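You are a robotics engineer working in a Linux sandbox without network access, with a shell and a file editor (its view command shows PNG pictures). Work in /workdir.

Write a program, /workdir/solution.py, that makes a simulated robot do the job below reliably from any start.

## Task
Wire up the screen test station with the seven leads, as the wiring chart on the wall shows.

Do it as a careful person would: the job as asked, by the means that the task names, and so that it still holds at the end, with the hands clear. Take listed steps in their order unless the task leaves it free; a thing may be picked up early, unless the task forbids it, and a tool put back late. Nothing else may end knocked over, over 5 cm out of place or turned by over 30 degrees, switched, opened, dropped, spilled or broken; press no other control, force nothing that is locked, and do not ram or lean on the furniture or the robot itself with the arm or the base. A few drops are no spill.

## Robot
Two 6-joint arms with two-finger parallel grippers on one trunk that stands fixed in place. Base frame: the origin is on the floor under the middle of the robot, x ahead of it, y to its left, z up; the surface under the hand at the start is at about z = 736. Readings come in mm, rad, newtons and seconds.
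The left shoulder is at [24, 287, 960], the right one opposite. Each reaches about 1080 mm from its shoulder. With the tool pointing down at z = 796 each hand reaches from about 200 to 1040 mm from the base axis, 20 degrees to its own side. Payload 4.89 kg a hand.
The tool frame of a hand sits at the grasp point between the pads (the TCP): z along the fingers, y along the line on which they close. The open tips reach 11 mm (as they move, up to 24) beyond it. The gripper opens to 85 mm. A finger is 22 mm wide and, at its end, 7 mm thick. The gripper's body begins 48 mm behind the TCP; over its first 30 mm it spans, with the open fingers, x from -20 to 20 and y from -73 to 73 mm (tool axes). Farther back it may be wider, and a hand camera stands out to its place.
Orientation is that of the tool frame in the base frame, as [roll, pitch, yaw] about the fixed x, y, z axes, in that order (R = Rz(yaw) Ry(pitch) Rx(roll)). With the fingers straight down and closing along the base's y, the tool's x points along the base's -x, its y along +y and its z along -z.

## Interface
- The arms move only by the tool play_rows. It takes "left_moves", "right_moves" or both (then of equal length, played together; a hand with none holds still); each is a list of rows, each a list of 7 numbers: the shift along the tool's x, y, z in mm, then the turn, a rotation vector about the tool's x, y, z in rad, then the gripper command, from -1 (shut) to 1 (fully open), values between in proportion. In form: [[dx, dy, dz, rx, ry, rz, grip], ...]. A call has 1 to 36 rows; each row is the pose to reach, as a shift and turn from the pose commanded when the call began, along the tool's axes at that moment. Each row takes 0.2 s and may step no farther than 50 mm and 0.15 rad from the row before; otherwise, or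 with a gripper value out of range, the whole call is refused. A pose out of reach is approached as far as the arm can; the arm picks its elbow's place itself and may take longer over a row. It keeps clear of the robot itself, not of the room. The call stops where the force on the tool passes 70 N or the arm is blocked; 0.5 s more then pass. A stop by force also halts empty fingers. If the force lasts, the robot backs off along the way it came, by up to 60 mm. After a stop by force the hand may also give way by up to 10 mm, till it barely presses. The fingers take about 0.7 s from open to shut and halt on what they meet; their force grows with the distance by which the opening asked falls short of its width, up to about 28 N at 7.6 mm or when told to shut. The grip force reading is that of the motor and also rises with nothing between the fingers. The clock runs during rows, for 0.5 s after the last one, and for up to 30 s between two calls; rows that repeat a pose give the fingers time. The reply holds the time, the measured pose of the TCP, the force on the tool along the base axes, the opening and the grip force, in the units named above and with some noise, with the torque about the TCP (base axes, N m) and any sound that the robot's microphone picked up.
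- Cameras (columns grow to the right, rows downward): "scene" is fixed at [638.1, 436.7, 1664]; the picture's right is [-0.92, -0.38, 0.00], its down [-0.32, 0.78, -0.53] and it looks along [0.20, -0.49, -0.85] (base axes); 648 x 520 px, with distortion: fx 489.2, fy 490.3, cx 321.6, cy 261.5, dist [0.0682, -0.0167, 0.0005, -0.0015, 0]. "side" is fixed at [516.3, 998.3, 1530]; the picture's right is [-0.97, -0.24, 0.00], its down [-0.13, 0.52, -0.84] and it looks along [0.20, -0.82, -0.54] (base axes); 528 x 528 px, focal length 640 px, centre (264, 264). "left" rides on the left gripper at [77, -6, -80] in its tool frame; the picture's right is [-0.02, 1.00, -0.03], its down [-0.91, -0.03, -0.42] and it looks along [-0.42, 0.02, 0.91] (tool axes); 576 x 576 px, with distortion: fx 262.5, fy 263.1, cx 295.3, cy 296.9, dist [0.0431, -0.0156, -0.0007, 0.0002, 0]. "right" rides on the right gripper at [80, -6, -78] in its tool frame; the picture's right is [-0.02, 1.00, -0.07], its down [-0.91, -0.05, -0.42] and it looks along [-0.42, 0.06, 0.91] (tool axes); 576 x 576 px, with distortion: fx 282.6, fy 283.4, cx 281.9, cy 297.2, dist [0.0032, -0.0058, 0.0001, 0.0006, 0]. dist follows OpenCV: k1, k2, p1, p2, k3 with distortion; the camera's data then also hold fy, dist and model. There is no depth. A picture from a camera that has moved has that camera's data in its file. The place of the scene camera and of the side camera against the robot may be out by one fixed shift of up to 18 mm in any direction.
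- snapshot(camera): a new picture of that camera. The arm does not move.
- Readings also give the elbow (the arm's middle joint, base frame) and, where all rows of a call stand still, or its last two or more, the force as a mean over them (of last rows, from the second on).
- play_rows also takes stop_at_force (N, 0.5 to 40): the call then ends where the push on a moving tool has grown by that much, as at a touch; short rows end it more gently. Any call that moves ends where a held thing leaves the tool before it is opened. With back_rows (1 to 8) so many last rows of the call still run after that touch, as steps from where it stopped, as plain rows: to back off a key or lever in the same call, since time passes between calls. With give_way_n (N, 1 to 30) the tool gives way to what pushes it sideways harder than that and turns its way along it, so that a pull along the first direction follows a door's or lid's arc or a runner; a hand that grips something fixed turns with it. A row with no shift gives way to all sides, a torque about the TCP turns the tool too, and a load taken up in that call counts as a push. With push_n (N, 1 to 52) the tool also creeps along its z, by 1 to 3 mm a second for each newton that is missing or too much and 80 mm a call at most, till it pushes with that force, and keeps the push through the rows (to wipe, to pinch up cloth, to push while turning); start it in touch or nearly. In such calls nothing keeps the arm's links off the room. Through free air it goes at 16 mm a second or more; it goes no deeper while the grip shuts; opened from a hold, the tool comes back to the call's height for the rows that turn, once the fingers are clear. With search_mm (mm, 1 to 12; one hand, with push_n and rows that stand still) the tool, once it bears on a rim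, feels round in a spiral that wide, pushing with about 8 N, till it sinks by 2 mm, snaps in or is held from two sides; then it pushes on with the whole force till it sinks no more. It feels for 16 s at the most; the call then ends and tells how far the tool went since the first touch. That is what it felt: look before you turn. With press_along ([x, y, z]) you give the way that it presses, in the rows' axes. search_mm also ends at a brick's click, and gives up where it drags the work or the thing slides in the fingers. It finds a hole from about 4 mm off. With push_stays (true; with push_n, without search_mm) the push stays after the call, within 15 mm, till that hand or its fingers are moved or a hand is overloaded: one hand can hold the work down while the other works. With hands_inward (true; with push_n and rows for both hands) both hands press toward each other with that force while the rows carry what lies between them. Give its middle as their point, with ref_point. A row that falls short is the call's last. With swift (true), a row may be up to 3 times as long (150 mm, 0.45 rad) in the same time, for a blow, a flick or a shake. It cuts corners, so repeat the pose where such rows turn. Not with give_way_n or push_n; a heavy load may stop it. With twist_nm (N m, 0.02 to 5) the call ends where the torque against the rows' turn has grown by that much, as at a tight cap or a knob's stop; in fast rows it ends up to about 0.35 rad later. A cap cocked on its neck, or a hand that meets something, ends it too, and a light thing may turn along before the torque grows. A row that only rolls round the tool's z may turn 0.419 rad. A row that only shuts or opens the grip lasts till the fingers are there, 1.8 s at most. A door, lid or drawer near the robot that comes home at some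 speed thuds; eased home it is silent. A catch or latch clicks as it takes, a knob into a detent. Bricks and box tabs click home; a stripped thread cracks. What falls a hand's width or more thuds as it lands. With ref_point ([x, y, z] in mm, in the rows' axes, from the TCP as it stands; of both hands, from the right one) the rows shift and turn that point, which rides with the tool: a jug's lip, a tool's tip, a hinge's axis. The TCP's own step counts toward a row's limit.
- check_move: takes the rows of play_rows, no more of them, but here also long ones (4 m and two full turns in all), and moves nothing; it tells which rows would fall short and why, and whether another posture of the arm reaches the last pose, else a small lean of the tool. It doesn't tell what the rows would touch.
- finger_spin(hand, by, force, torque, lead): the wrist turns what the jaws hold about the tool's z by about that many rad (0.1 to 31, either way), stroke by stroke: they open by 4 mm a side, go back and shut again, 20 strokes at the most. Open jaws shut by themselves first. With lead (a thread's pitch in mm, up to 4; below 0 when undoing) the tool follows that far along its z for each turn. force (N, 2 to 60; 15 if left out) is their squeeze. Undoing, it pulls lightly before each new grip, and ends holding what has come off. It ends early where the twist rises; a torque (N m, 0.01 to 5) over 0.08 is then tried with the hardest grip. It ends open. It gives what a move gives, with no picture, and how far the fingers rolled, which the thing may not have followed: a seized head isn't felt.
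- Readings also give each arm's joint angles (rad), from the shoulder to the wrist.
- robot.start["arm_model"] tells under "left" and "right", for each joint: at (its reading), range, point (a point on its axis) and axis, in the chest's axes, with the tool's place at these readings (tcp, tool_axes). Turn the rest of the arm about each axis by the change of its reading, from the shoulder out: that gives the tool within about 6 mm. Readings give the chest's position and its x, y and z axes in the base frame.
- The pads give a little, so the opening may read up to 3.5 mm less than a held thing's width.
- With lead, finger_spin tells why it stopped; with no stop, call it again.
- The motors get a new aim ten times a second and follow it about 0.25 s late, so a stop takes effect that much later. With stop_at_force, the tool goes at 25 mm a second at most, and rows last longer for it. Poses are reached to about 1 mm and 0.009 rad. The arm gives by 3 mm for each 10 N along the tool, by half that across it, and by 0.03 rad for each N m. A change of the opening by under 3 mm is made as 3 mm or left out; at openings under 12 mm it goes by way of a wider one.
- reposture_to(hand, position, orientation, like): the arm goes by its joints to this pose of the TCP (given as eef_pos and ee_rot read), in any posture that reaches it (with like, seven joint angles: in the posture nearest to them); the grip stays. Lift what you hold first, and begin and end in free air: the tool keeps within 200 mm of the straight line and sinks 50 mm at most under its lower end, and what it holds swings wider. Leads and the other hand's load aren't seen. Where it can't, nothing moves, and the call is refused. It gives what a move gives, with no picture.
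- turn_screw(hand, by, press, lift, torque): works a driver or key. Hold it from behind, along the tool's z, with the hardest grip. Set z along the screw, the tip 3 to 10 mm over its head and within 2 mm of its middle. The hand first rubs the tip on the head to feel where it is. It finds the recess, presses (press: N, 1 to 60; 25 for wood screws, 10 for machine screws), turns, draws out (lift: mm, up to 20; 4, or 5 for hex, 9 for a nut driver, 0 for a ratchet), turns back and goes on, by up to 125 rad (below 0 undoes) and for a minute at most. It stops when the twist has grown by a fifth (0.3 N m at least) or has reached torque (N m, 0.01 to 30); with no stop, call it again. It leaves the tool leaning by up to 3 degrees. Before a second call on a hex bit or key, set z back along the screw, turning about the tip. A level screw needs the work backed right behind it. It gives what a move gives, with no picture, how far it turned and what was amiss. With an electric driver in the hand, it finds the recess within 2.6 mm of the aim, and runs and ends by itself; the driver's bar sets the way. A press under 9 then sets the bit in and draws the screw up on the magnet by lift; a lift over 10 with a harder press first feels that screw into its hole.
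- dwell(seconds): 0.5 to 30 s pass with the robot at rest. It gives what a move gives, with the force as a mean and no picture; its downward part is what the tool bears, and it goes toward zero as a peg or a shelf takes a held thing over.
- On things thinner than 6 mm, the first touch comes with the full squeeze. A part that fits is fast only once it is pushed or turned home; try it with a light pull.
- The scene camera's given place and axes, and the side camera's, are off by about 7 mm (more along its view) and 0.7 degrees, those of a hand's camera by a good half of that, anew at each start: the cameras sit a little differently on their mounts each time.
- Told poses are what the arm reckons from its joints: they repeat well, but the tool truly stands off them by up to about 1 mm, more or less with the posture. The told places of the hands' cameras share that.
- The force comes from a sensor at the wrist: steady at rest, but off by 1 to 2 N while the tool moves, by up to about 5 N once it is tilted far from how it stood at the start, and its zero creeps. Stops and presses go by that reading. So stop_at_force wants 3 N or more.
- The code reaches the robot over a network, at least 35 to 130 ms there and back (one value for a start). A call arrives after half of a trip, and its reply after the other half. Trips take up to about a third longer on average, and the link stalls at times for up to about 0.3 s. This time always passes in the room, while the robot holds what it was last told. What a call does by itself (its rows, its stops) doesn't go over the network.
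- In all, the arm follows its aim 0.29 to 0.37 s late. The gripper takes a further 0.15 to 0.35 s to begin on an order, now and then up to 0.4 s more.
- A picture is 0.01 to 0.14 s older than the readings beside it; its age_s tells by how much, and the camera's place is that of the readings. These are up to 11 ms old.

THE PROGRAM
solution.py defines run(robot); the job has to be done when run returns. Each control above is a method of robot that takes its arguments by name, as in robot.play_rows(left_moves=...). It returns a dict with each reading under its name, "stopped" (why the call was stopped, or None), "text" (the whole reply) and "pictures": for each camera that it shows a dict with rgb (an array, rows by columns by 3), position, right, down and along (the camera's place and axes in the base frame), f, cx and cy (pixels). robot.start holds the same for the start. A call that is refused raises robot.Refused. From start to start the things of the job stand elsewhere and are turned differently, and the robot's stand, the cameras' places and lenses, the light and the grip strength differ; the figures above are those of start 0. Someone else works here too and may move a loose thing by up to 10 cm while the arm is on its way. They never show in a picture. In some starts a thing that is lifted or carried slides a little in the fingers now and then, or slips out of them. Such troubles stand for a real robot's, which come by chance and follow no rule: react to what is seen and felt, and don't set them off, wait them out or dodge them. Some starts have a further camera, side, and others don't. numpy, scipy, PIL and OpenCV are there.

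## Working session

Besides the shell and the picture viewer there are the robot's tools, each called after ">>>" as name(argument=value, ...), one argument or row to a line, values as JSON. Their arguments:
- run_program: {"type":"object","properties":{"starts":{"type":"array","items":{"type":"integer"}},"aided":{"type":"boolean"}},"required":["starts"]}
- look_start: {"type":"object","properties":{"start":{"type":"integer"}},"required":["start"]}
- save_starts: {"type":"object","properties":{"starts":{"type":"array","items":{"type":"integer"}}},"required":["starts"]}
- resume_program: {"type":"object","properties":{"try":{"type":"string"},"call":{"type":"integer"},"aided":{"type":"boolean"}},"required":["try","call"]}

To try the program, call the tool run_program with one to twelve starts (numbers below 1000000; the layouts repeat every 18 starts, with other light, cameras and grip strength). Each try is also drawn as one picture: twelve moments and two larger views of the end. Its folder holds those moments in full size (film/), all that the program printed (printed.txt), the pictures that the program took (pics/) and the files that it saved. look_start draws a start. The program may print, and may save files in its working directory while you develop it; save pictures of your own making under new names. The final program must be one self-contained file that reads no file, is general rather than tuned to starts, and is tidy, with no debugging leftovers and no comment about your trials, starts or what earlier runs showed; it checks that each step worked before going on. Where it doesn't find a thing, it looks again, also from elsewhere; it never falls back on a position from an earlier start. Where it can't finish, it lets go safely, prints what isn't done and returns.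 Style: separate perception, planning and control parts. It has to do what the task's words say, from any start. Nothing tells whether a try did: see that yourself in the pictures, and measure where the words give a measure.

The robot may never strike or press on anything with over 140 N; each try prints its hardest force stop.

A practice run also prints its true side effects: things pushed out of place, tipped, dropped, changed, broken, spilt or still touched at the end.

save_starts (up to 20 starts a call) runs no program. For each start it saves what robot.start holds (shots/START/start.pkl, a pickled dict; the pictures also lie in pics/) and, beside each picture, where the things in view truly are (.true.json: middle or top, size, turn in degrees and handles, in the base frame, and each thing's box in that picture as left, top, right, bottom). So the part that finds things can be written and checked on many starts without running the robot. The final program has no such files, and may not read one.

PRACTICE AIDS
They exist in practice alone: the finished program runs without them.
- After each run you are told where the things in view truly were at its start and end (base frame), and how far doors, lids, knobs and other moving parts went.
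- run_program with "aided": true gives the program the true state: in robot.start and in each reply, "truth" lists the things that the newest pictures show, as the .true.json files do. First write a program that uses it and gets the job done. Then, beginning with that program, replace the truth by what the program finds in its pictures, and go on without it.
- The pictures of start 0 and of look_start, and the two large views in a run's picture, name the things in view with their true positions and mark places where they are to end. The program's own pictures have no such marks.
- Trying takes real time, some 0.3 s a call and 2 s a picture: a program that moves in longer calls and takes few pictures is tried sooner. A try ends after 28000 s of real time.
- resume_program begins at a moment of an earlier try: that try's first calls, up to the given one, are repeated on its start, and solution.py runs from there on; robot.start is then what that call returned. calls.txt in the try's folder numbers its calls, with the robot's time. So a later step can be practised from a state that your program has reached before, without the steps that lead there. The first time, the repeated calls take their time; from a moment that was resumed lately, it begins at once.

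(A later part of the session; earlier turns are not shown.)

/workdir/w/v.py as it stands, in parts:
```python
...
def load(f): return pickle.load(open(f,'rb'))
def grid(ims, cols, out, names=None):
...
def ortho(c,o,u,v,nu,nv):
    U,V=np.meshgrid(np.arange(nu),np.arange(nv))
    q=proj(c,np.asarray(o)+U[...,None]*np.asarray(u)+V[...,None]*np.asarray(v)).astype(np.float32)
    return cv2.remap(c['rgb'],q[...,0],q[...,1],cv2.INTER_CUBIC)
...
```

>>> run_program(
  starts=[18,1,2,3,4,5,6,7,8],
)

```text
start 18: the program ran to its end; ended at 7 s after 9 calls; force stops 0; side effects: none; picture: runs/004_start18/film.png
truly, at the start (base frame, mm): blue video lead middle [684.0, 284.0, 739.0]; blue plug middle [809.0, 279.0, 742.0], turned -95.0 degrees; blue plug middle [801.0, 254.0, 742.0], turned -94.0 degrees; red power lead middle [625.0, 155.0, 739.0]; red plug middle [728.0, 182.0, 742.0], turned -81.0 degrees; red plug middle [755.0, 101.0, 742.0], turned -121.0 degrees; yellow touch lead middle [658.0, 74.0, 739.0]; yellow plug middle [786.0, 45.0, 741.0], turned -113.0 degrees; yellow plug middle [760.0, 18.0, 741.0], turned -107.0 degrees; blue video lead middle [636.0, 1.0, 739.0]; blue plug middle [776.0, -26.0, 742.0], turned -103.0 degrees; blue plug middle [718.0, -64.0, 742.0], turned -105.0 degrees; red power lead middle [577.0, -153.0, 739.0]; red plug middle [702.0, -127.0, 742.0], turned -81.0 degrees; red plug middle [694.0, -153.0, 742.0], turned -73.0 degrees; green meter lead middle [610.0, -232.0, 740.0]
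truly, at the end (base frame, mm): blue video lead middle [684.0, 284.0, 739.0]; blue plug middle [809.0, 279.0, 742.0], turned -95.0 degrees; blue plug middle [801.0, 254.0, 742.0], turned -94.0 degrees; red power lead middle [625.0, 155.0, 739.0]; red plug middle [728.0, 182.0, 742.0], turned -81.0 degrees; red plug middle [755.0, 101.0, 742.0], turned -121.0 degrees; yellow touch lead middle [658.0, 74.0, 739.0]; yellow plug middle [786.0, 45.0, 741.0], turned -113.0 degrees; yellow plug middle [760.0, 18.0, 741.0], turned -107.0 degrees; blue video lead middle [636.0, 1.0, 739.0]; blue plug middle [776.0, -26.0, 742.0], turned -103.0 degrees; blue plug middle [718.0, -64.0, 742.0], turned -105.0 degrees; red power lead middle [577.0, -153.0, 739.0]; red plug middle [702.0, -127.0, 742.0], turned -81.0 degrees; red plug middle [694.0, -153.0, 742.0], turned -73.0 degrees; green meter lead middle [610.0, -232.0, 740.0]

start 1: the program ran to its end; ended at 6 s after 9 calls; force stops 0; side effects: none; picture: runs/004_start1/film.png
truly, at the start (base frame, mm): blue video lead middle [659.0, 208.0, 752.0]; blue plug middle [763.0, 281.0, 755.0], turned -53.0 degrees; blue plug middle [781.0, 214.0, 755.0], turned -84.0 degrees; red power lead middle [640.0, 58.0, 753.0]; red plug middle [748.0, 127.0, 755.0], turned -66.0 degrees; red plug middle [759.0, 79.0, 755.0], turned -68.0 degrees; yellow touch lead middle [617.0, 37.0, 753.0]; yellow plug middle [733.0, 22.0, 755.0], turned -116.0 degrees; yellow plug middle [734.0, -21.0, 754.0], turned -106.0 degrees; blue video lead middle [626.0, -97.0, 752.0]; blue plug middle [746.0, -85.0, 755.0], turned -105.0 degrees; blue plug middle [745.0, -114.0, 755.0], turned -76.0 degrees; red power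 lead middle [605.0, -204.0, 752.0]; red plug middle [703.0, -172.0, 755.0], turned -107.0 degrees; red plug middle [744.0, -241.0, 755.0], turned -107.0 degrees; green meter lead middle [575.0, -287.0, 753.0]
truly, at the end (base frame, mm): blue video lead middle [659.0, 208.0, 752.0]; blue plug middle [763.0, 281.0, 755.0], turned -53.0 degrees; blue plug middle [781.0, 214.0, 755.0], turned -84.0 degrees; red power lead middle [640.0, 58.0, 753.0]; red plug middle [748.0, 127.0, 755.0], turned -66.0 degrees; red plug middle [759.0, 79.0, 755.0], turned -68.0 degrees; yellow touch lead middle [617.0, 37.0, 753.0]; yellow plug middle [733.0, 22.0, 755.0], turned -116.0 degrees; yellow plug middle [734.0, -21.0, 754.0], turned -106.0 degrees; blue video lead middle [626.0, -97.0, 752.0]; blue plug middle [746.0, -85.0, 755.0], turned -105.0 degrees; blue plug middle [745.0, -114.0, 755.0], turned -76.0 degrees; red power lead middle [605.0, -204.0, 752.0]; red plug middle [703.0, -172.0, 755.0], turned -107.0 degrees; red plug middle [744.0, -241.0, 755.0], turned -107.0 degrees; green meter lead middle [575.0, -287.0, 753.0]

start 2: the program ran to its end; ended at 7 s after 9 calls; force stops 0; side effects: none; picture: runs/004_start2/film.png
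truly, at the start (base frame, mm): blue video lead middle [580.0, 300.0, 751.0]; blue plug middle [675.0, 395.0, 754.0], turned -42.0 degrees; blue plug middle [676.0, 341.0, 754.0], turned -36.0 degrees; red power lead middle [700.0, 184.0, 754.0]; red plug middle [801.0, 250.0, 754.0], turned -93.0 degrees; red plug middle [824.0, 196.0, 754.0], turned -71.0 degrees; yellow touch lead middle [630.0, 181.0, 752.0]; yellow plug middle [725.0, 77.0, 754.0], turned -169.0 degrees; yellow plug middle [640.0, 72.0, 753.0], turned -144.0 degrees; blue video lead middle [609.0, -14.0, 752.0]; blue plug middle [730.0, 14.0, 754.0], turned -88.0 degrees; blue plug middle [731.0, -32.0, 754.0], turned -88.0 degrees; red power lead middle [543.0, -55.0, 754.0]; red plug middle [667.0, -76.0, 755.0], turned -123.0 degrees; red plug middle [642.0, -123.0, 754.0], turned -89.0 degrees; green meter lead middle [676.0, -152.0, 751.0]
truly, at the end (base frame, mm): blue video lead middle [580.0, 300.0, 751.0]; blue plug middle [675.0, 395.0, 754.0], turned -42.0 degrees; blue plug middle [676.0, 341.0, 754.0], turned -36.0 degrees; red power lead middle [700.0, 184.0, 754.0]; red plug middle [801.0, 250.0, 754.0], turned -93.0 degrees; red plug middle [824.0, 196.0, 754.0], turned -71.0 degrees; yellow touch lead middle [630.0, 181.0, 752.0]; yellow plug middle [725.0, 77.0, 754.0], turned -169.0 degrees; yellow plug middle [640.0, 72.0, 753.0], turned -144.0 degrees; blue video lead middle [609.0, -14.0, 752.0]; blue plug middle [730.0, 14.0, 754.0], turned -88.0 degrees; blue plug middle [731.0, -32.0, 754.0], turned -88.0 degrees; red power lead middle [543.0, -55.0, 754.0]; red plug middle [667.0, -76.0, 755.0], turned -123.0 degrees; red plug middle [642.0, -123.0, 754.0],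 turned -89.0 degrees; green meter lead middle [676.0, -152.0, 751.0]

start 3: the program ran to its end; ended at 6 s after 9 calls; force stops 0; side effects: none; picture: runs/004_start3/film.png
truly, at the start (base frame, mm): blue video lead middle [692.0, 251.0, 738.0]; blue plug middle [756.0, 341.0, 738.0], turned -33.0 degrees; blue plug middle [825.0, 292.0, 738.0], turned -75.0 degrees; red power lead middle [638.0, 228.0, 735.0]; red plug middle [758.0, 192.0, 739.0], turned -117.0 degrees; red plug middle [737.0, 151.0, 739.0], turned -117.0 degrees; yellow touch lead middle [715.0, 116.0, 735.0]; yellow plug middle [832.0, 133.0, 738.0], turned -98.0 degrees; yellow plug middle [841.0, 75.0, 738.0], turned -101.0 degrees; blue video lead middle [711.0, 38.0, 735.0]; blue plug middle [841.0, 15.0, 738.0], turned -124.0 degrees; blue plug middle [811.0, -18.0, 738.0], turned -102.0 degrees; red power lead middle [669.0, -94.0, 736.0]; red plug middle [793.0, -77.0, 739.0], turned -93.0 degrees; red plug middle [791.0, -122.0, 739.0], turned -95.0 degrees; green meter lead middle [682.0, -136.0, 736.0]
truly, at the end (base frame, mm): blue video lead middle [692.0, 251.0, 738.0]; blue plug middle [756.0, 341.0, 738.0], turned -33.0 degrees; blue plug middle [825.0, 292.0, 738.0], turned -75.0 degrees; red power lead middle [638.0, 228.0, 735.0]; red plug middle [758.0, 192.0, 739.0], turned -117.0 degrees; red plug middle [737.0, 151.0, 739.0], turned -117.0 degrees; yellow touch lead middle [715.0, 116.0, 735.0]; yellow plug middle [832.0, 133.0, 738.0], turned -98.0 degrees; yellow plug middle [841.0, 75.0, 738.0], turned -101.0 degrees; blue video lead middle [711.0, 38.0, 735.0]; blue plug middle [841.0, 15.0, 738.0], turned -124.0 degrees;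 blue plug middle [811.0, -18.0, 738.0], turned -102.0 degrees; red power lead middle [669.0, -94.0, 736.0]; red plug middle [793.0, -77.0, 739.0], turned -93.0 degrees; red plug middle [791.0, -122.0, 739.0], turned -95.0 degrees; green meter lead middle [682.0, -136.0, 736.0]

start 4: the program ran to its end; ended at 6 s after 9 calls; force stops 0; side effects: none; picture: runs/004_start4/film.png
truly, at the start (base frame, mm): blue video lead middle [610.0, 254.0, 743.0]; blue plug middle [691.0, 274.0, 744.0], turned -138.0 degrees; blue plug middle [748.0, 249.0, 744.0], turned -87.0 degrees; red power lead middle [628.0, 218.0, 741.0]; red plug middle [743.0, 153.0, 745.0], turned -128.0 degrees; red plug middle [717.0, 151.0, 745.0], turned -115.0 degrees; yellow touch lead middle [557.0, 34.0, 743.0]; yellow plug middle [676.0, 61.0, 744.0], turned -84.0 degrees; yellow plug middle [674.0, 56.0, 753.0], turned -69.0 degrees; blue video lead middle [611.0, -5.0, 743.0]; blue plug middle [730.0, -41.0, 744.0], turned -113.0 degrees; blue plug middle [709.0, -82.0, 744.0], turned -116.0 degrees; red power lead middle [606.0, -219.0, 741.0]; red plug middle [677.0, -140.0, 745.0], turned -16.0 degrees; red plug middle [740.0, -195.0, 745.0], turned -64.0 degrees; green meter lead middle [519.0, -246.0, 741.0]
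truly, at the end (base frame, mm): blue video lead middle [610.0, 254.0, 743.0]; blue plug middle [691.0, 274.0, 744.0], turned -138.0 degrees; blue plug middle [748.0, 249.0, 744.0], turned -87.0 degrees; red power lead middle [628.0, 218.0, 741.0]; red plug middle [743.0, 153.0, 745.0], turned -128.0 degrees; red plug middle [717.0, 151.0, 745.0], turned -115.0 degrees; yellow touch lead middle [557.0, 34.0, 743.0]; yellow plug middle [676.0, 61.0, 744.0], turned -84.0 degrees; yellow plug middle [674.0, 56.0, 753.0], turned -69.0 degrees; blue video lead middle [611.0, -5.0, 743.0]; blue plug middle [730.0, -41.0, 744.0], turned -113.0 degrees; blue plug middle [709.0, -82.0, 744.0], turned -116.0 degrees; red power lead middle [606.0, -219.0, 741.0]; red plug middle [677.0, -140.0, 745.0], turned -16.0 degrees; red plug middle [740.0, -195.0, 745.0], turned -64.0 degrees; green meter lead middle [519.0, -246.0, 741.0]

start 5: the program ran to its end; ended at 7 s after 9 calls; force stops 0; side effects: none; picture: runs/004_start5/film.png
truly, at the start (base frame, mm): blue video lead middle [618.0, 298.0, 743.0]; blue plug middle [750.0, 273.0, 745.0], turned -125.0 degrees; blue plug middle [713.0, 263.0, 745.0], turned -85.0 degrees; red power lead middle [660.0, 165.0, 743.0]; red plug middle [756.0, 247.0, 746.0], turned -74.0 degrees; red plug middle [783.0, 188.0, 746.0], turned -57.0 degrees; yellow touch lead middle [641.0, 66.0, 743.0]; yellow plug middle [762.0, 94.0, 745.0], turned -88.0 degrees; yellow plug middle [764.0, 48.0, 745.0], turned -88.0 degrees; blue video lead middle [661.0, 105.0, 746.0]; blue plug middle [729.0, 15.0, 746.0], turned -173.0 degrees; blue plug middle [707.0, -11.0, 746.0], turned -170.0 degrees; red power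 lead middle [545.0, -20.0, 743.0]; red plug middle [663.0, -52.0, 746.0], turned -93.0 degrees; red plug middle [632.0, -104.0, 746.0], turned -139.0 degrees; green meter lead middle [582.0, -181.0, 743.0]
truly, at the end (base frame, mm): blue video lead middle [618.0, 298.0, 743.0]; blue plug middle [750.0, 273.0, 745.0], turned -125.0 degrees; blue plug middle [713.0, 263.0, 745.0], turned -85.0 degrees; red power lead middle [660.0, 165.0, 743.0]; red plug middle [756.0, 247.0, 746.0], turned -74.0 degrees; red plug middle [783.0, 188.0, 746.0], turned -57.0 degrees; yellow touch lead middle [641.0, 66.0, 743.0]; yellow plug middle [762.0, 94.0, 745.0], turned -88.0 degrees; yellow plug middle [764.0, 48.0, 745.0], turned -88.0 degrees; blue video lead middle [661.0, 105.0, 746.0]; blue plug middle [729.0, 15.0, 746.0], turned -173.0 degrees; blue plug middle [707.0, -11.0, 746.0], turned -170.0 degrees; red power lead middle [545.0, -20.0, 743.0]; red plug middle [663.0, -52.0, 746.0], turned -93.0 degrees; red plug middle [632.0, -104.0, 746.0], turned -139.0 degrees; green meter lead middle [582.0, -181.0, 743.0]

start 6: the program ran to its end; ended at 6 s after 9 calls; force stops 0; side effects: none; picture: runs/004_start6/film.png
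truly, at the start (base frame, mm): blue video lead middle [572.0, 199.0, 747.0]; blue plug middle [718.0, 221.0, 749.0], turned -86.0 degrees; blue plug middle [662.0, 149.0, 749.0], turned -86.0 degrees; red power lead middle [655.0, 149.0, 746.0]; red plug middle [777.0, 170.0, 749.0], turned -91.0 degrees; red plug middle [777.0, 124.0, 749.0], turned -91.0 degrees; yellow touch lead middle [569.0, -6.0, 746.0]; yellow plug middle [663.0, 58.0, 748.0], turned -75.0 degrees; yellow plug middle [707.0, -6.0, 748.0], turned -86.0 degrees; blue video lead middle [644.0, -105.0, 746.0]; blue plug middle [749.0, -34.0, 749.0], turned -70.0 degrees; blue plug middle [774.0, -145.0, 749.0], turned -111.0 degrees; red power lead middle [582.0, -147.0, 747.0]; red plug middle [675.0, -84.0, 749.0], turned -84.0 degrees; red plug middle [727.0, -177.0, 749.0], turned -90.0 degrees; green meter lead middle [636.0, -233.0, 746.0]
truly, at the end (base frame, mm): blue video lead middle [572.0, 199.0, 747.0]; blue plug middle [718.0, 221.0, 749.0], turned -86.0 degrees; blue plug middle [662.0, 149.0, 749.0], turned -86.0 degrees; red power lead middle [655.0, 149.0, 746.0]; red plug middle [777.0, 170.0, 749.0], turned -91.0 degrees; red plug middle [777.0, 124.0, 749.0], turned -91.0 degrees; yellow touch lead middle [569.0, -6.0, 746.0]; yellow plug middle [663.0, 58.0, 748.0], turned -75.0 degrees; yellow plug middle [707.0, -6.0, 748.0], turned -86.0 degrees; blue video lead middle [644.0, -105.0, 746.0]; blue plug middle [749.0, -34.0, 749.0], turned -70.0 degrees; blue plug middle [774.0, -145.0, 749.0], turned -111.0 degrees; red power lead middle [582.0, -147.0, 747.0]; red plug middle [675.0, -84.0, 749.0], turned -84.0 degrees; red plug middle [727.0, -177.0, 749.0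], turned -90.0 degrees; green meter lead middle [636.0, -233.0, 746.0]

start 7: the program ran to its end; ended at 6 s after 9 calls; force stops 0; side effects: none; picture: runs/004_start7/film.png
truly, at the start (base frame, mm): blue video lead middle [617.0, 290.0, 745.0]; blue plug middle [716.0, 247.0, 747.0], turned -95.0 degrees; blue plug middle [745.0, 309.0, 747.0], turned -103.0 degrees; red power lead middle [651.0, 107.0, 745.0]; red plug middle [757.0, 175.0, 748.0], turned -63.0 degrees; red plug middle [778.0, 112.0, 748.0], turned -84.0 degrees; yellow touch lead middle [607.0, 45.0, 747.0]; yellow plug middle [732.0, 82.0, 747.0], turned -84.0 degrees; yellow plug middle [724.0, 38.0, 747.0], turned -80.0 degrees; blue video lead middle [587.0, -21.0, 745.0]; blue plug middle [705.0, -17.0, 747.0], turned -97.0 degrees; blue plug middle [711.0, -62.0, 747.0], turned -104.0 degrees; red power lead middle [632.0, -173.0, 744.0]; red plug middle [746.0, -125.0, 748.0], turned -60.0 degrees; red plug middle [751.0, -167.0, 748.0], turned -94.0 degrees; green meter lead middle [638.0, -241.0, 744.0]
truly, at the end (base frame, mm): blue video lead middle [617.0, 290.0, 745.0]; blue plug middle [716.0, 247.0, 747.0], turned -95.0 degrees; blue plug middle [745.0, 309.0, 747.0], turned -103.0 degrees; red power lead middle [651.0, 107.0, 745.0]; red plug middle [757.0, 175.0, 748.0], turned -63.0 degrees; red plug middle [778.0, 112.0, 748.0], turned -84.0 degrees; yellow touch lead middle [607.0, 45.0, 747.0]; yellow plug middle [732.0, 82.0, 747.0], turned -84.0 degrees; yellow plug middle [724.0, 38.0, 747.0], turned -80.0 degrees; blue video lead middle [587.0, -21.0, 745.0]; blue plug middle [705.0, -17.0, 747.0], turned -97.0 degrees; blue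 plug middle [711.0, -62.0, 747.0], turned -104.0 degrees; red power lead middle [632.0, -173.0, 744.0]; red plug middle [746.0, -125.0, 748.0], turned -60.0 degrees; red plug middle [751.0, -167.0, 748.0], turned -94.0 degrees; green meter lead middle [638.0, -241.0, 744.0]

start 8: the program ran to its end; ended at 6 s after 9 calls; force stops 0; side effects: none; picture: runs/004_start8/film.png
truly, at the start (base frame, mm): blue video lead middle [675.0, 291.0, 746.0]; blue plug middle [792.0, 365.0, 748.0], turned -43.0 degrees; blue plug middle [746.0, 353.0, 748.0], turned -37.0 degrees; red power lead middle [615.0, 230.0, 746.0]; red plug middle [734.0, 205.0, 749.0], turned -112.0 degrees; red plug middle [729.0, 181.0, 749.0], turned -105.0 degrees; yellow touch lead middle [610.0, 152.0, 745.0]; yellow plug middle [739.0, 117.0, 748.0], turned -100.0 degrees; yellow plug middle [699.0, 85.0, 748.0], turned -110.0 degrees; blue video lead middle [640.0, 10.0, 746.0]; blue plug middle [761.0, 32.0, 748.0], turned -89.0 degrees; blue plug middle [764.0, -14.0, 748.0], turned -86.0 degrees; red power lead middle [566.0, -30.0, 745.0]; red plug middle [689.0, -10.0, 749.0], turned -93.0 degrees; red plug middle [688.0, -59.0, 749.0], turned -92.0 degrees; green meter lead middle [502.0, -178.0, 745.0]
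truly, at the end (base frame, mm): blue video lead middle [675.0, 291.0, 746.0]; blue plug middle [792.0, 365.0, 748.0], turned -43.0 degrees; blue plug middle [746.0, 353.0, 748.0], turned -37.0 degrees; red power lead middle [615.0, 230.0, 746.0]; red plug middle [734.0, 205.0, 749.0], turned -112.0 degrees; red plug middle [729.0, 181.0, 749.0], turned -105.0 degrees; yellow touch lead middle [610.0, 152.0, 745.0]; yellow plug middle [739.0, 117.0, 748.0], turned -100.0 degrees; yellow plug middle [699.0, 85.0, 748.0], turned -110.0 degrees; blue video lead middle [640.0, 10.0, 746.0]; blue plug middle [761.0, 32.0, 748.0], turned -89.0 degrees; blue plug middle [764.0, -14.0, 748.0], turned -86.0 degrees; red power lead middle [566.0, -30.0, 745.0]; red plug middle [689.0, -10.0, 749.0], turned -93.0 degrees; red plug middle [688.0, -59.0, 749.0], turned -92.0 degrees; green meter lead middle [502.0, -178.0, 745.0]
```

```bash
cd /workdir; python3 -c "
import sys; sys.path.insert(0,'w')
from v import *
n=[(s,k) for s in (1,2,3,4,5,6,7,8) for k in ('l1','r0','r2')]
grid([load(f'runs/004_start{s}/{k}.pkl')['rgb'][::-1,::-1][190:380] for s,k in n],3,'w/o.png',n)
"
```

```text
(no output)
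```

View /workdir/w/o.png

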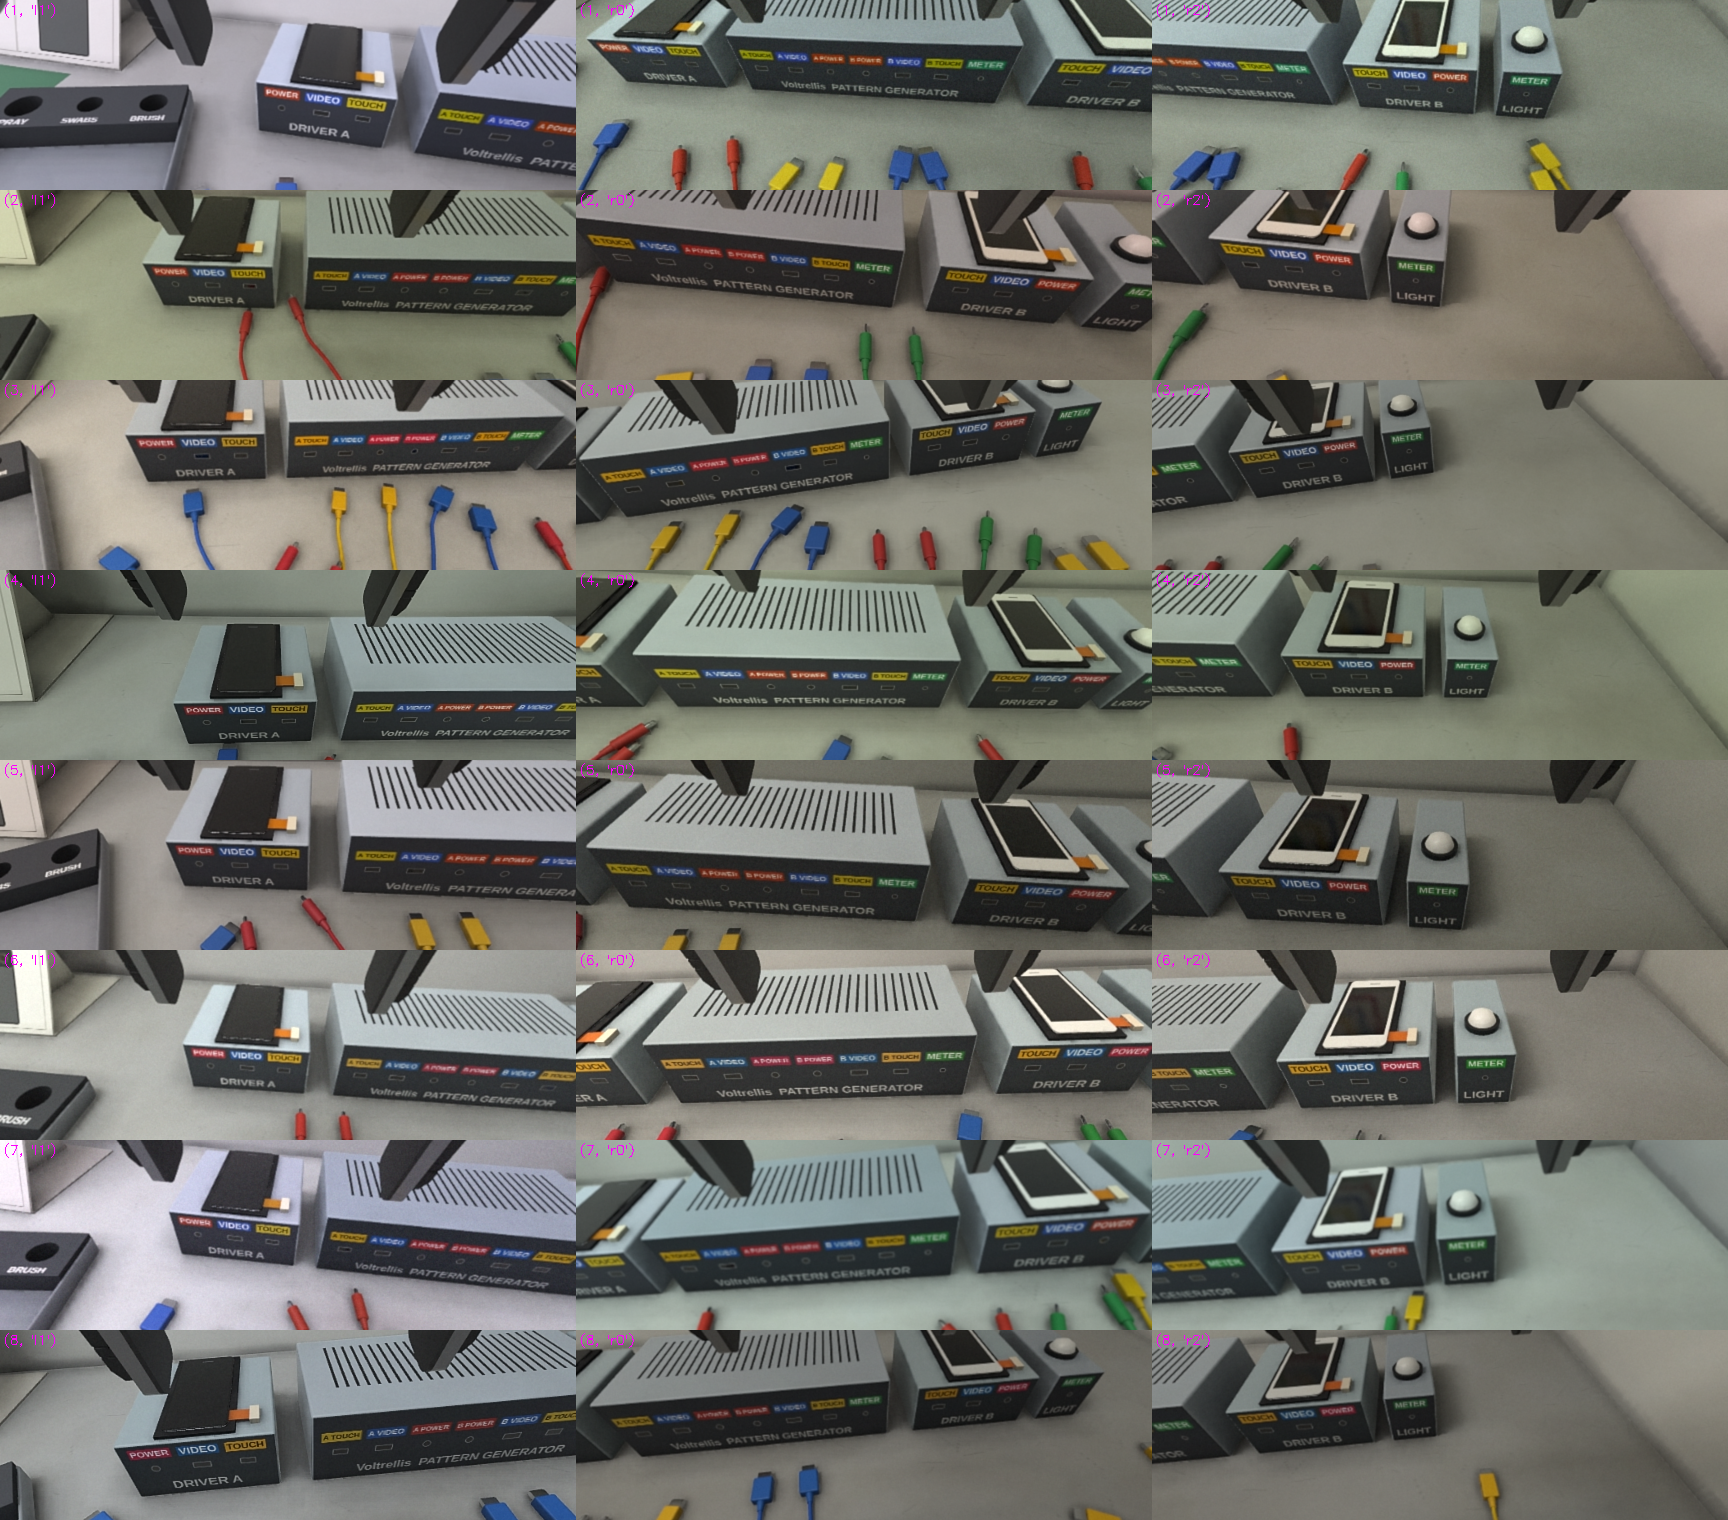

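```bash
cd /workdir; cat > w/t2.py <<'E'
import sys; sys.path.insert(0,'w')
from v import *
from scipy.spatial.transform import Rotation as Rot
def wb(rgb):
    f=rgb.astype(np.float32); s=f[::4,::4].reshape(-1,3); mx=s.max(1); mn=s.min(1)
    ok=(mx>np.percentile(mx,45))&(mx<250)&((mx-mn)<0.3*mx)
    w=np.median(s[ok],0); return f/w, w
for s in range(18):
    d=load(f'shots/{s}/start.pkl')
    for h in ('left','right'):
        p=d['pictures'][h]; R=Rot.from_euler('xyz',d[h+'_ee_rot']).as_matrix()
        f,w=wb(p['rgb']); hsv=cv2.cvtColor(f,cv2.COLOR_RGB2HSV); H,S,V=hsv[...,0],hsv[...,1],hsv[...,2]
        m=(S>0.55)&(V>0.3); m[400:]=0
        o=[]
        for a,b in ((-30,22),(22,80),(80,180),(180,280)):
            hh=(H[m]-a)%360+a; k=hh<b
            o.append(f'{np.median(hh[k]):4.0f} {np.percentile(S[m][k],80):.2f} {np.median(V[m][k]):.2f}' if k.sum()>20 else '              ')
        print(f'{s:2}',h[0],(R.T@(p['position']-d[h+'_eef_pos'])).round(0),(R.T@p['along']).round(2),(R.T@p['right']).round(2)[0],w.round(0),' |'.join(o))
E
python3 w/t2.py
```

```text
 0 l [ 77.  -7. -79.] [-0.42  0.02  0.91] -0.02 [202. 214. 228.]   -0 0.65 0.78 |  49 0.83 1.04 | 137 0.62 0.71 | 221 0.69 0.86
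 0 r [ 80.  -6. -79.] [-0.42  0.06  0.9 ] -0.02 [179. 179. 174.]    1 0.67 0.68 |  46 0.72 1.06 | 136 0.57 0.52 | 224 0.62 0.64
 1 l [ 80.   5. -80.] [-0.49  0.07  0.87] 0.1 [150. 148. 155.]    4 0.64 0.81 |  47 0.73 1.03 |               | 223 0.65 0.85
 1 r [ 78.  -4. -82.] [-0.37  0.06  0.93] 0.02 [159. 168. 153.]    7 0.73 0.79 |  48 0.80 0.96 | 138 0.58 0.81 | 223 0.68 1.01
 2 l [ 79.   0. -83.] [-0.38  0.03  0.92] 0.03 [157. 161. 134.]    2 0.67 0.87 |  44 0.74 1.09 | 135 0.56 0.64 | 222 0.66 0.84
 2 r [ 74.   3. -78.] [-0.41  0.01  0.91] 0.09 [161. 151. 136.]    3 0.68 0.84 |  45 0.73 1.11 | 136 0.57 0.75 | 224 0.66 0.88
 3 l [ 81.   1. -79.] [-0.37 -0.04  0.93] -0.0 [184. 177. 163.]    4 0.70 0.72 |  43 0.82 0.85 | 128 0.62 0.56 | 220 0.72 0.79
 3 r [ 77.   2. -82.] [-0.5  -0.01  0.87] -0.09 [165. 164. 149.]    8 0.72 0.73 |  48 0.74 1.04 | 137 0.58 0.54 | 221 0.67 0.77
 4 l [ 82.  -5. -78.] [-0.48 -0.01  0.88] 0.02 [142. 150. 138.]   -0 0.69 0.78 |  45 0.81 0.92 | 133 0.60 0.63 | 220 0.71 0.78
 4 r [ 80.  -2. -82.] [-0.37 -0.03  0.93] 0.04 [155. 162. 139.]    1 0.67 0.85 |  44 0.79 1.07 | 132 0.58 0.69 | 221 0.69 0.83
 5 l [ 79.  -4. -83.] [-0.42  0.04  0.91] 0.02 [165. 160. 154.]   -3 0.64 0.78 |  45 0.72 1.05 |               | 220 0.66 0.79
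 5 r [ 83.   3. -81.] [-0.49 -0.02  0.87] 0.02 [135. 134. 122.]   -3 0.66 0.76 |  43 0.72 1.04 |               | 220 0.65 0.76
 6 l [ 76.  -5. -79.] [-0.5  -0.01  0.87] 0.03 [154. 156. 151.]    4 0.66 0.82 |  47 0.77 1.12 | 134 0.58 0.69 | 223 0.67 0.90
 6 r [ 78.   1. -82.] [-0.51 -0.02  0.86] -0.05 [154. 150. 139.]   -0 0.69 0.86 |  45 0.79 1.13 | 129 0.61 0.77 | 221 0.69 0.82
 7 l [ 77.  -4. -83.] [-0.45  0.02  0.89] 0.09 [206. 203. 215.]    5 0.66 0.72 |  48 0.72 0.87 |               | 225 0.65 0.75
 7 r [ 85.  -5. -84.] [-0.44  0.04  0.9 ] -0.06 [155. 167. 158.]    4 0.73 0.75 |  47 0.81 0.90 | 138 0.63 0.66 | 224 0.68 0.85
 8 l [ 78.   5. -79.] [-0.47 -0.03  0.88] -0.09 [154. 158. 157.]    1 0.66 0.88 |  45 0.74 1.18 | 129 0.57 0.61 | 221 0.68 0.87
 8 r [ 87.  -4. -84.] [-0.4  -0.06  0.92] -0.12 [126. 124. 116.]    1 0.71 0.81 |  45 0.74 1.12 | 133 0.60 0.69 | 222 0.69 0.80
 9 l [ 84.  -1. -82.] [-0.47 -0.05  0.88] 0.01 [150. 158. 150.]   -4 0.67 0.83 |  45 0.80 1.11 | 130 0.59 0.75 | 219 0.73 1.00
 9 r [ 86.  -4. -83.] [-0.37  0.01  0.93] -0.02 [130. 121. 123.]   -0 0.65 0.78 |  45 0.71 1.10 | 131 0.58 0.69 | 221 0.65 0.76
10 l [ 82.  -2. -79.] [-0.37  0.04  0.93] 0.02 [198. 182. 181.]   -0 0.66 0.71 |  45 0.74 0.84 | 135 0.58 0.64 | 222 0.66 0.69
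10 r [ 76.   3. -79.] [-0.42  0.03  0.91] 0.05 [178. 173. 170.]   -1 0.67 0.79 |  44 0.78 1.02 | 133 0.60 0.72 | 222 0.65 0.75
11 l [ 78.   2. -79.] [-0.47 -0.07  0.88] -0.05 [203. 187. 167.]   -4 0.65 0.62 |  45 0.70 0.82 |               | 219 0.67 0.74
11 r [ 79.  -6. -84.] [-0.45 -0.07  0.89] -0.05 [151. 146. 137.]   -3 0.67 0.62 |  44 0.71 0.83 |               | 221 0.63 0.69
12 l [ 84.  -0. -81.] [-0.38 -0.07  0.92] -0.01 [205. 190. 177.]   10 0.70 0.73 |  48 0.77 0.82 |               | 226 0.65 0.82
12 r [ 80.  -4. -83.] [-0.35 -0.    0.94] 0.07 [169. 147. 144.]    4 0.70 0.68 |  47 0.76 0.85 | 135 0.60 0.61 | 224 0.63 0.69
13 l [ 78.  -3. -79.] [-0.4   0.05  0.92] -0.08 [185. 185. 173.]   -1 0.67 0.79 |  45 0.75 1.04 |               | 219 0.67 0.76
13 r [ 80.  -1. -80.] [-0.47  0.04  0.88] 0.07 [199. 205. 189.]    0 0.64 0.85 |  46 0.73 1.21 |               | 220 0.64 1.02
14 l [ 75.   1. -81.] [-0.44  0.01  0.9 ] 0.09 [219. 211. 204.]    2 0.69 0.84 |  47 0.72 1.11 | 134 0.60 0.67 | 222 0.66 0.83
14 r [ 83.   1. -82.] [-0.4   0.02  0.92] 0.03 [172. 176. 165.]    5 0.69 0.87 |  47 0.73 1.06 |               | 223 0.63 0.85
15 l [ 82.   2. -80.] [-0.41  0.03  0.91] 0.05 [162. 168. 150.]    4 0.67 0.86 |  46 0.76 1.02 |               | 223 0.65 0.83
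15 r [ 79.  -3. -84.] [-0.46 -0.04  0.89] 0.06 [128. 129. 121.]    2 0.72 0.88 |  46 0.79 1.12 | 132 0.61 0.73 | 222 0.72 0.79
16 l [ 79.   2. -77.] [-0.4  -0.06  0.92] -0.09 [189. 190. 188.]   -4 0.67 0.71 |  46 0.73 0.96 |               | 220 0.67 0.74
16 r [ 81.  -0. -82.] [-0.5   0.02  0.86] 0.07 [176. 177. 192.]    3 0.66 0.73 |  45 0.74 0.95 | 131 0.58 0.50 | 220 0.67 0.73
17 l [ 77.  -2. -78.] [-0.47 -0.02  0.88] 0.06 [195. 175. 155.]    3 0.70 0.76 |  46 0.76 0.91 | 134 0.59 0.66 | 221 0.69 0.79
17 r [ 80.   1. -79.] [-0.4  -0.02  0.92] -0.1 [187. 188. 173.]    9 0.74 0.75 |  50 0.78 0.96 | 139 0.58 0.61 | 226 0.63 1.01
```

```bash
cd /workdir; mkdir -p src; cat > src/00_head.py <<'E'
"""Wire up the screen test station: seven leads, fourteen plugs, each pushed in till it clicks.

Parts: geometry, perception (panels, leads), planning, control, and the job itself.
Lengths are in mm, angles in degrees unless named otherwise, points in the base frame.
"""
import itertools
from dataclasses import dataclass, field, replace

import cv2
import numpy as np
from scipy import ndimage, optimize, sparse
from scipy.sparse import csgraph
from scipy.spatial.transform import Rotation

HANDS = ("left", "right")
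UP = np.array([0.0, 0.0, 1.0])

# Hue and saturation of each lead colour once the table is balanced to white.
COLOURS = {"red": (2, 0.68), "yellow": (46, 0.76), "green": (134, 0.56), "blue": (222, 0.67)}

# The wiring chart: each device's sockets from left to right. Equal entries share a lead.
CHART = {
    "driver A": (("red", "A"), ("blue", "A"), ("yellow", "A")),
    "pattern generator": (("yellow", "A"), ("blue", "A"), ("red", "A"), ("red", "B"),
                          ("blue", "B"), ("yellow", "B"), ("green", "meter")),
    "driver B": (("yellow", "B"), ("blue", "B"), ("red", "B")),
    "light meter": (("green", "meter"),),
}
E
cat > src/10_geometry.py <<'E'


# --------------------------------------------------------------------------------------
# Geometry
# --------------------------------------------------------------------------------------

def frame(yaw=0.0, pitch=0.0, roll=0.0):
    """Axes whose x heads along yaw and rises by pitch, rolled about that x."""
    return Rotation.from_euler("ZYX", [yaw, -pitch, roll], degrees=True).as_matrix()


def tool_frame(yaw=0.0, pitch=0.0, roll=0.0):
    """Tool axes with the fingers down, leaning forward by pitch, and the camera behind."""
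    return frame(yaw, pitch, roll) @ np.diag([-1.0, 1.0, -1.0])


def wrap(angle):
    return (angle + 180.0) % 360.0 - 180.0


def ramp(value, low, high):
    return np.clip((value - low) / (high - low), 0.0, 1.0)


def lattice(origin, row_axis, rows, column_axis, columns):
    """A plane of points, rows by columns."""
    return (np.asarray(origin, float) + np.multiply.outer(rows, row_axis)[:, None]
            + np.multiply.outer(columns, column_axis)[None])


class View:
    """A hand camera's picture, balanced to a white table, with its lens and pose.

    mount is the camera's correction (shift, then rotation vector, in its own axes). All
    views of one camera share that array, so calibrating it corrects them all.
    """

    def __init__(self, picture, mount):
        self.mount = mount
        self.told_position = np.array(picture["position"], float)
        self.told_axes = np.column_stack([picture[key] for key in ("right", "down", "along")])
        self.focal = np.array([picture["f"], picture.get("fy", picture["f"])], float)
        self.centre = np.array([picture["cx"], picture["cy"]], float) - 0.5
        self.distortion = np.array(picture.get("dist", np.zeros(5)), float)
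        rgb = np.asarray(picture["rgb"], np.float32)
        some = rgb[::4, ::4].reshape(-1, 3)
        high, low = some.max(axis=1), some.min(axis=1)
        grey = (high >= np.percentile(high, 55)) & (high - low < 0.3 * high)
        self.rgb = rgb / np.maximum(np.median(some[grey] if grey.any() else some, axis=0), 1.0)
        self.hue, saturation, self.value = cv2.split(cv2.cvtColor(self.rgb, cv2.COLOR_RGB2HSV))
        self.chroma = saturation * self.value

    @property
    def position(self):
        return self.told_position + self.told_axes @ self.mount[:3]

    @property
    def axes(self):
        return self.told_axes @ cv2.Rodrigues(np.radians(self.mount[3:]))[0]

    def has_hue(self, colour):
        width = 22.0 if colour in ("red", "yellow") else 38.0
        return ramp(np.abs(wrap(self.hue - COLOURS[colour][0])), width + 4, width - 4)

    def project(self, points):
        """Pixels (column, row) of points; far outside the picture for those not in front."""
        local = (np.asarray(points, float) - self.position) @ self.axes
        depth = np.maximum(local[..., 2], 1e-3)
        x, y = np.clip(local[..., 0] / depth, -3, 3), np.clip(local[..., 1] / depth, -3, 3)
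        k1, k2, p1, p2, k3 = self.distortion
        r = np.minimum(x * x + y * y, 2.6)
        scale = 1 + r * (k1 + r * (k2 + r * k3))
        bent = np.stack([x * scale + 2 * p1 * x * y + p2 * (r + 2 * x * x),
                         y * scale + 2 * p2 * x * y + p1 * (r + 2 * y * y)], axis=-1)
        return bent * self.focal + self.centre

    def sample(self, image, points):
        """The image's values at a plane of points; zero outside the picture."""
        pixels = self.project(points).astype(np.float32)
        return cv2.remap(np.asarray(image, np.float32), pixels, None, cv2.INTER_LINEAR)
E
cat > src/20_panels.py <<'E'


# --------------------------------------------------------------------------------------
# Perception: the devices' front panels
# --------------------------------------------------------------------------------------

SOCKET_PITCH = 41.0
LABEL_SIZE = (37.0, 11.0)
LABEL_RISE = 16.0


@dataclass(eq=False)
class Panel:
    """A device's front: the middle of its row of sockets, the heading into it, its scale."""
    name: str
    middle: np.ndarray
    yaw: float
    scale: float = 1.0

    def point(self, index, left=0.0, up=0.0):
        """A place on the panel, given from a socket."""
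        across = ((len(CHART[self.name]) - 1) / 2 - index) * SOCKET_PITCH + left
        return self.middle + self.scale * (across * frame(self.yaw)[:, 1] + up * UP)


def label_volume(views, xs, ys, zs):
    """For each colour, how much each place looks like a label on a dark panel in all views."""
    total = np.zeros((len(zs), len(xs), len(ys), len(COLOURS) + 1), np.float32)
    below = int(round(LABEL_SIZE[1] / (zs[1] - zs[0])))
    for view in views:
        tinted = ramp(view.chroma, 0.09, 0.2)
        layers = [view.has_hue(colour) * tinted for colour in COLOURS]
        image = np.dstack(layers + [np.ones_like(tinted), ramp(view.value, 0.7, 0.5) * (1 - tinted)])
        seen = np.array([view.sample(image, lattice(z * UP, [1, 0, 0], xs, [0, 1, 0], ys)) for z in zs])
        seen[below:, ..., :-2] *= seen[:-below, ..., -1:]
        total[below:] += seen[below:, ..., :-1]
    mean = total[..., :-1] / np.maximum(total[..., -1:], 2.0)
    mean = ndimage.uniform_filter(mean ** 2, (3, 1, int(LABEL_SIZE[0] / (ys[1] - ys[0])) | 1, 1))
    return dict(zip(COLOURS, np.moveaxis(mean, -1, 0)))


def find_panels(views):
    """Rough panels from the chart's label colours, or None if one is not seen."""
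    step = 4.0
    xs, ys, zs = np.arange(660, 1040, step), np.arange(-620, 560, step), np.arange(745, 860, 3.0)
    volume = label_volume(views, xs, ys, zs)

    def best(name, yaws, allowed):
        found = (0.0, None)
        for yaw in yaws:
            blank = Panel(name, np.zeros(3), yaw)
            score = allowed * np.mean([
                np.roll(volume[colour], -np.rint(blank.point(index)[:2] / step).astype(int), (1, 2))
                for index, (colour, _) in enumerate(CHART[name])], axis=0)
            k, i, j = np.unravel_index(score.argmax(), score.shape)
            if score.max() > max(found[0], 0.08):
                found = (score.max(), Panel(name, np.array([xs[i], ys[j], zs[k] - LABEL_RISE]), yaw))
        print(name, round(float(found[0]), 2), found[1])  #D
        return found[1]

    def beside(panel, index, side):
        offset = (lattice(np.zeros(3), [1, 0, 0], xs, [0, 1, 0], ys) - panel.point(index)) @ frame(panel.yaw)
        return (np.abs(offset[..., 0]) < 60) & (np.abs(side * offset[..., 1] - 150) < 100)

    panels = {"pattern generator": best("pattern generator", np.arange(-16, 17, 2.0), True)}
    for name, neighbour, side in (("driver A", "pattern generator", 1),
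                                  ("driver B", "pattern generator", -1), ("light meter", "driver B", -1)):
        known = panels[neighbour]
        if known is None:
            return None
        end = 0 if side > 0 else len(CHART[neighbour]) - 1
        panels[name] = best(name, [known.yaw], beside(known, end, side))
    return [panels[name] for name in CHART] if all(panels.values()) else None
E
cat > w/build.py <<'E'
import glob,sys,re
src=''.join(open(f).read() for f in sorted(glob.glob('/workdir/src/*.py')))
mode=sys.argv[1] if len(sys.argv)>1 else 'lib'
if mode=='final':
    src=''.join(l for l in src.splitlines(True) if not l.rstrip().endswith('#D'))
    open('/workdir/solution.py','w').write(src)
else:
    open('/workdir/w/sol.py','w').write(src)
    if mode=='dev':
        open('/workdir/solution.py','w').write(src+''.join(open(f).read() for f in sys.argv[2:])+open('/workdir/w/rec.py').read())
E
cat > w/t3.py <<'E'
import sys,time; sys.path.insert(0,'w')
from v import *
from sol import *
for s in (18,1,2,3,4,5,6,7,8):
    t=time.time(); print(s)
    P=find_panels([View(load(f'runs/004_start{s}/{h}{i}.pkl'),np.zeros(6)) for h in 'lr' for i in range(3)]); print(time.time()-t)
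E
python3 w/build.py; python3 w/t3.py | sed 's/Panel(name=.*middle=array//; s/np.float64//; s/, scale.*//' | paste - - - - - -
```

```text
18	pattern generator 0.61 ([828., -28., 774.]), yaw=(-6.0)	driver A 0.86 ([848., 208., 774.]), yaw=(-6.0)	driver B 0.82 ([ 812., -268.,  771.]), yaw=(-6.0)	light meter 0.59 ([ 800., -380.,  774.]), yaw=(-6.0)	0.7990894317626953
1	pattern generator 0.63 ([844., -52., 786.]), yaw=(-4.0)	driver A 0.69 ([860., 188., 786.]), yaw=(-4.0)	driver B 0.99 ([ 820., -292.,  792.]), yaw=(-4.0)	light meter 0.94 ([ 808., -404.,  795.]), yaw=(-4.0)	0.6652472019195557
2	pattern generator 0.65 ([824.,  48., 786.]), yaw=(0.0)	driver A 0.95 ([828., 288., 783.]), yaw=(0.0)	driver B 0.78 ([ 828., -188.,  783.]), yaw=(0.0)	light meter 0.88 ([ 824., -304.,  789.]), yaw=(0.0)	0.7053866386413574
3	pattern generator 0.4 ([860., 328., 774.]), yaw=(2.0)	driver A 0.0 None	driver B 0.5 ([868., 128., 777.]), yaw=(2.0)	light meter 0.36 ([896., -76., 780.]), yaw=(2.0)	0.6974296569824219
4	pattern generator 0.71 ([792.,  -8., 774.]), yaw=(2.0)	driver A 0.87 ([780., 232., 774.]), yaw=(2.0)	driver B 0.8 ([ 800., -252.,  777.]), yaw=(2.0)	light meter 0.82 ([ 804., -368.,  780.]), yaw=(2.0)	0.7589137554168701
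5	pattern generator 0.8 ([796.,  16., 786.]), yaw=(-2.0)	driver A 0.9 ([812., 256., 780.]), yaw=(-2.0)	driver B 0.93 ([ 792., -224.,  780.]), yaw=(-2.0)	light meter 0.5 ([ 788., -340.,  780.]), yaw=(-2.0)	0.7225825786590576
6	pattern generator 0.51 ([824.,  -8., 783.]), yaw=(-2.0)	driver A 0.76 ([844., 232., 774.]), yaw=(-2.0)	driver B 0.76 ([ 816., -252.,  780.]), yaw=(-2.0)	light meter 1.0 ([ 808., -364.,  786.]), yaw=(-2.0)	0.7017817497253418
7	pattern generator 0.85 ([824.,   8., 780.]), yaw=(-2.0)	driver A 0.93 ([828., 252., 780.]), yaw=(-2.0)	driver B 0.95 ([ 816., -232.,  783.]), yaw=(-2.0)	light meter 0.58 ([ 812., -344.,  786.]), yaw=(-2.0)	0.7048335075378418
8	pattern generator 0.38 ([820., 316., 783.]), yaw=(0.0)	driver A 0.0 None	driver B 0.51 ([820., 116., 786.]), yaw=(0.0)	light meter 0.35 ([828., -84., 786.]), yaw=(0.0)	0.6930983066558838
```

```bash
cd /workdir; python3 - <<'E'
s=open('src/20_panels.py').read()
s=s.replace("""            score = allowed * np.mean([
""","""            score = allowed * np.exp(np.mean([
""").replace("""enumerate(CHART[name])], axis=0)
""","""enumerate(CHART[name])], axis=0))
""").replace("np.moveaxis(mean, -1, 0)","np.moveaxis(np.log(mean + 0.01), -1, 0)").replace("For each colour, how much each place looks like a label on a dark panel in all views.","For each colour, the log of how much each place looks like a label on a dark panel.")
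open('src/20_panels.py','w').write(s)
E
cat >> w/t3.py <<'E'
    if s in (3,8,7):
        ims=globals().get('ims',[])
        for k in ('l1','l2','r0','r1'):
            p=P[1]; ims.append(ortho(load(f'runs/004_start{s}/{k}.pkl'),p.point(0,30,35),-frame(p.yaw)[:,1]*.4,-UP*.4,780,150)*1.5)
grid(ims,2,'w/o.png')
E
python3 w/build.py; python3 w/t3.py | sed 's/Panel(name=.*middle=array//; s/np.float64//; s/, scale.*//' | paste - - - - - - | grep -E "^(3|8)"
```

```text
3	pattern generator 0.34 ([876.,  48., 774.]), yaw=(4.0)	driver A 0.94 ([864., 288., 771.]), yaw=(4.0)	driver B 0.54 ([ 904., -192.,  780.]), yaw=(4.0)	light meter 0.76 ([ 916., -308.,  777.]), yaw=(4.0)	0.7679078578948975
8	pattern generator 0.36 ([820.,  36., 789.]), yaw=(2.0)	driver A 0.88 ([820., 276., 783.]), yaw=(2.0)	driver B 0.73 ([ 828., -208.,  786.]), yaw=(2.0)	light meter 0.32 ([ 828., -324.,  786.]), yaw=(2.0)	0.7237546443939209
```

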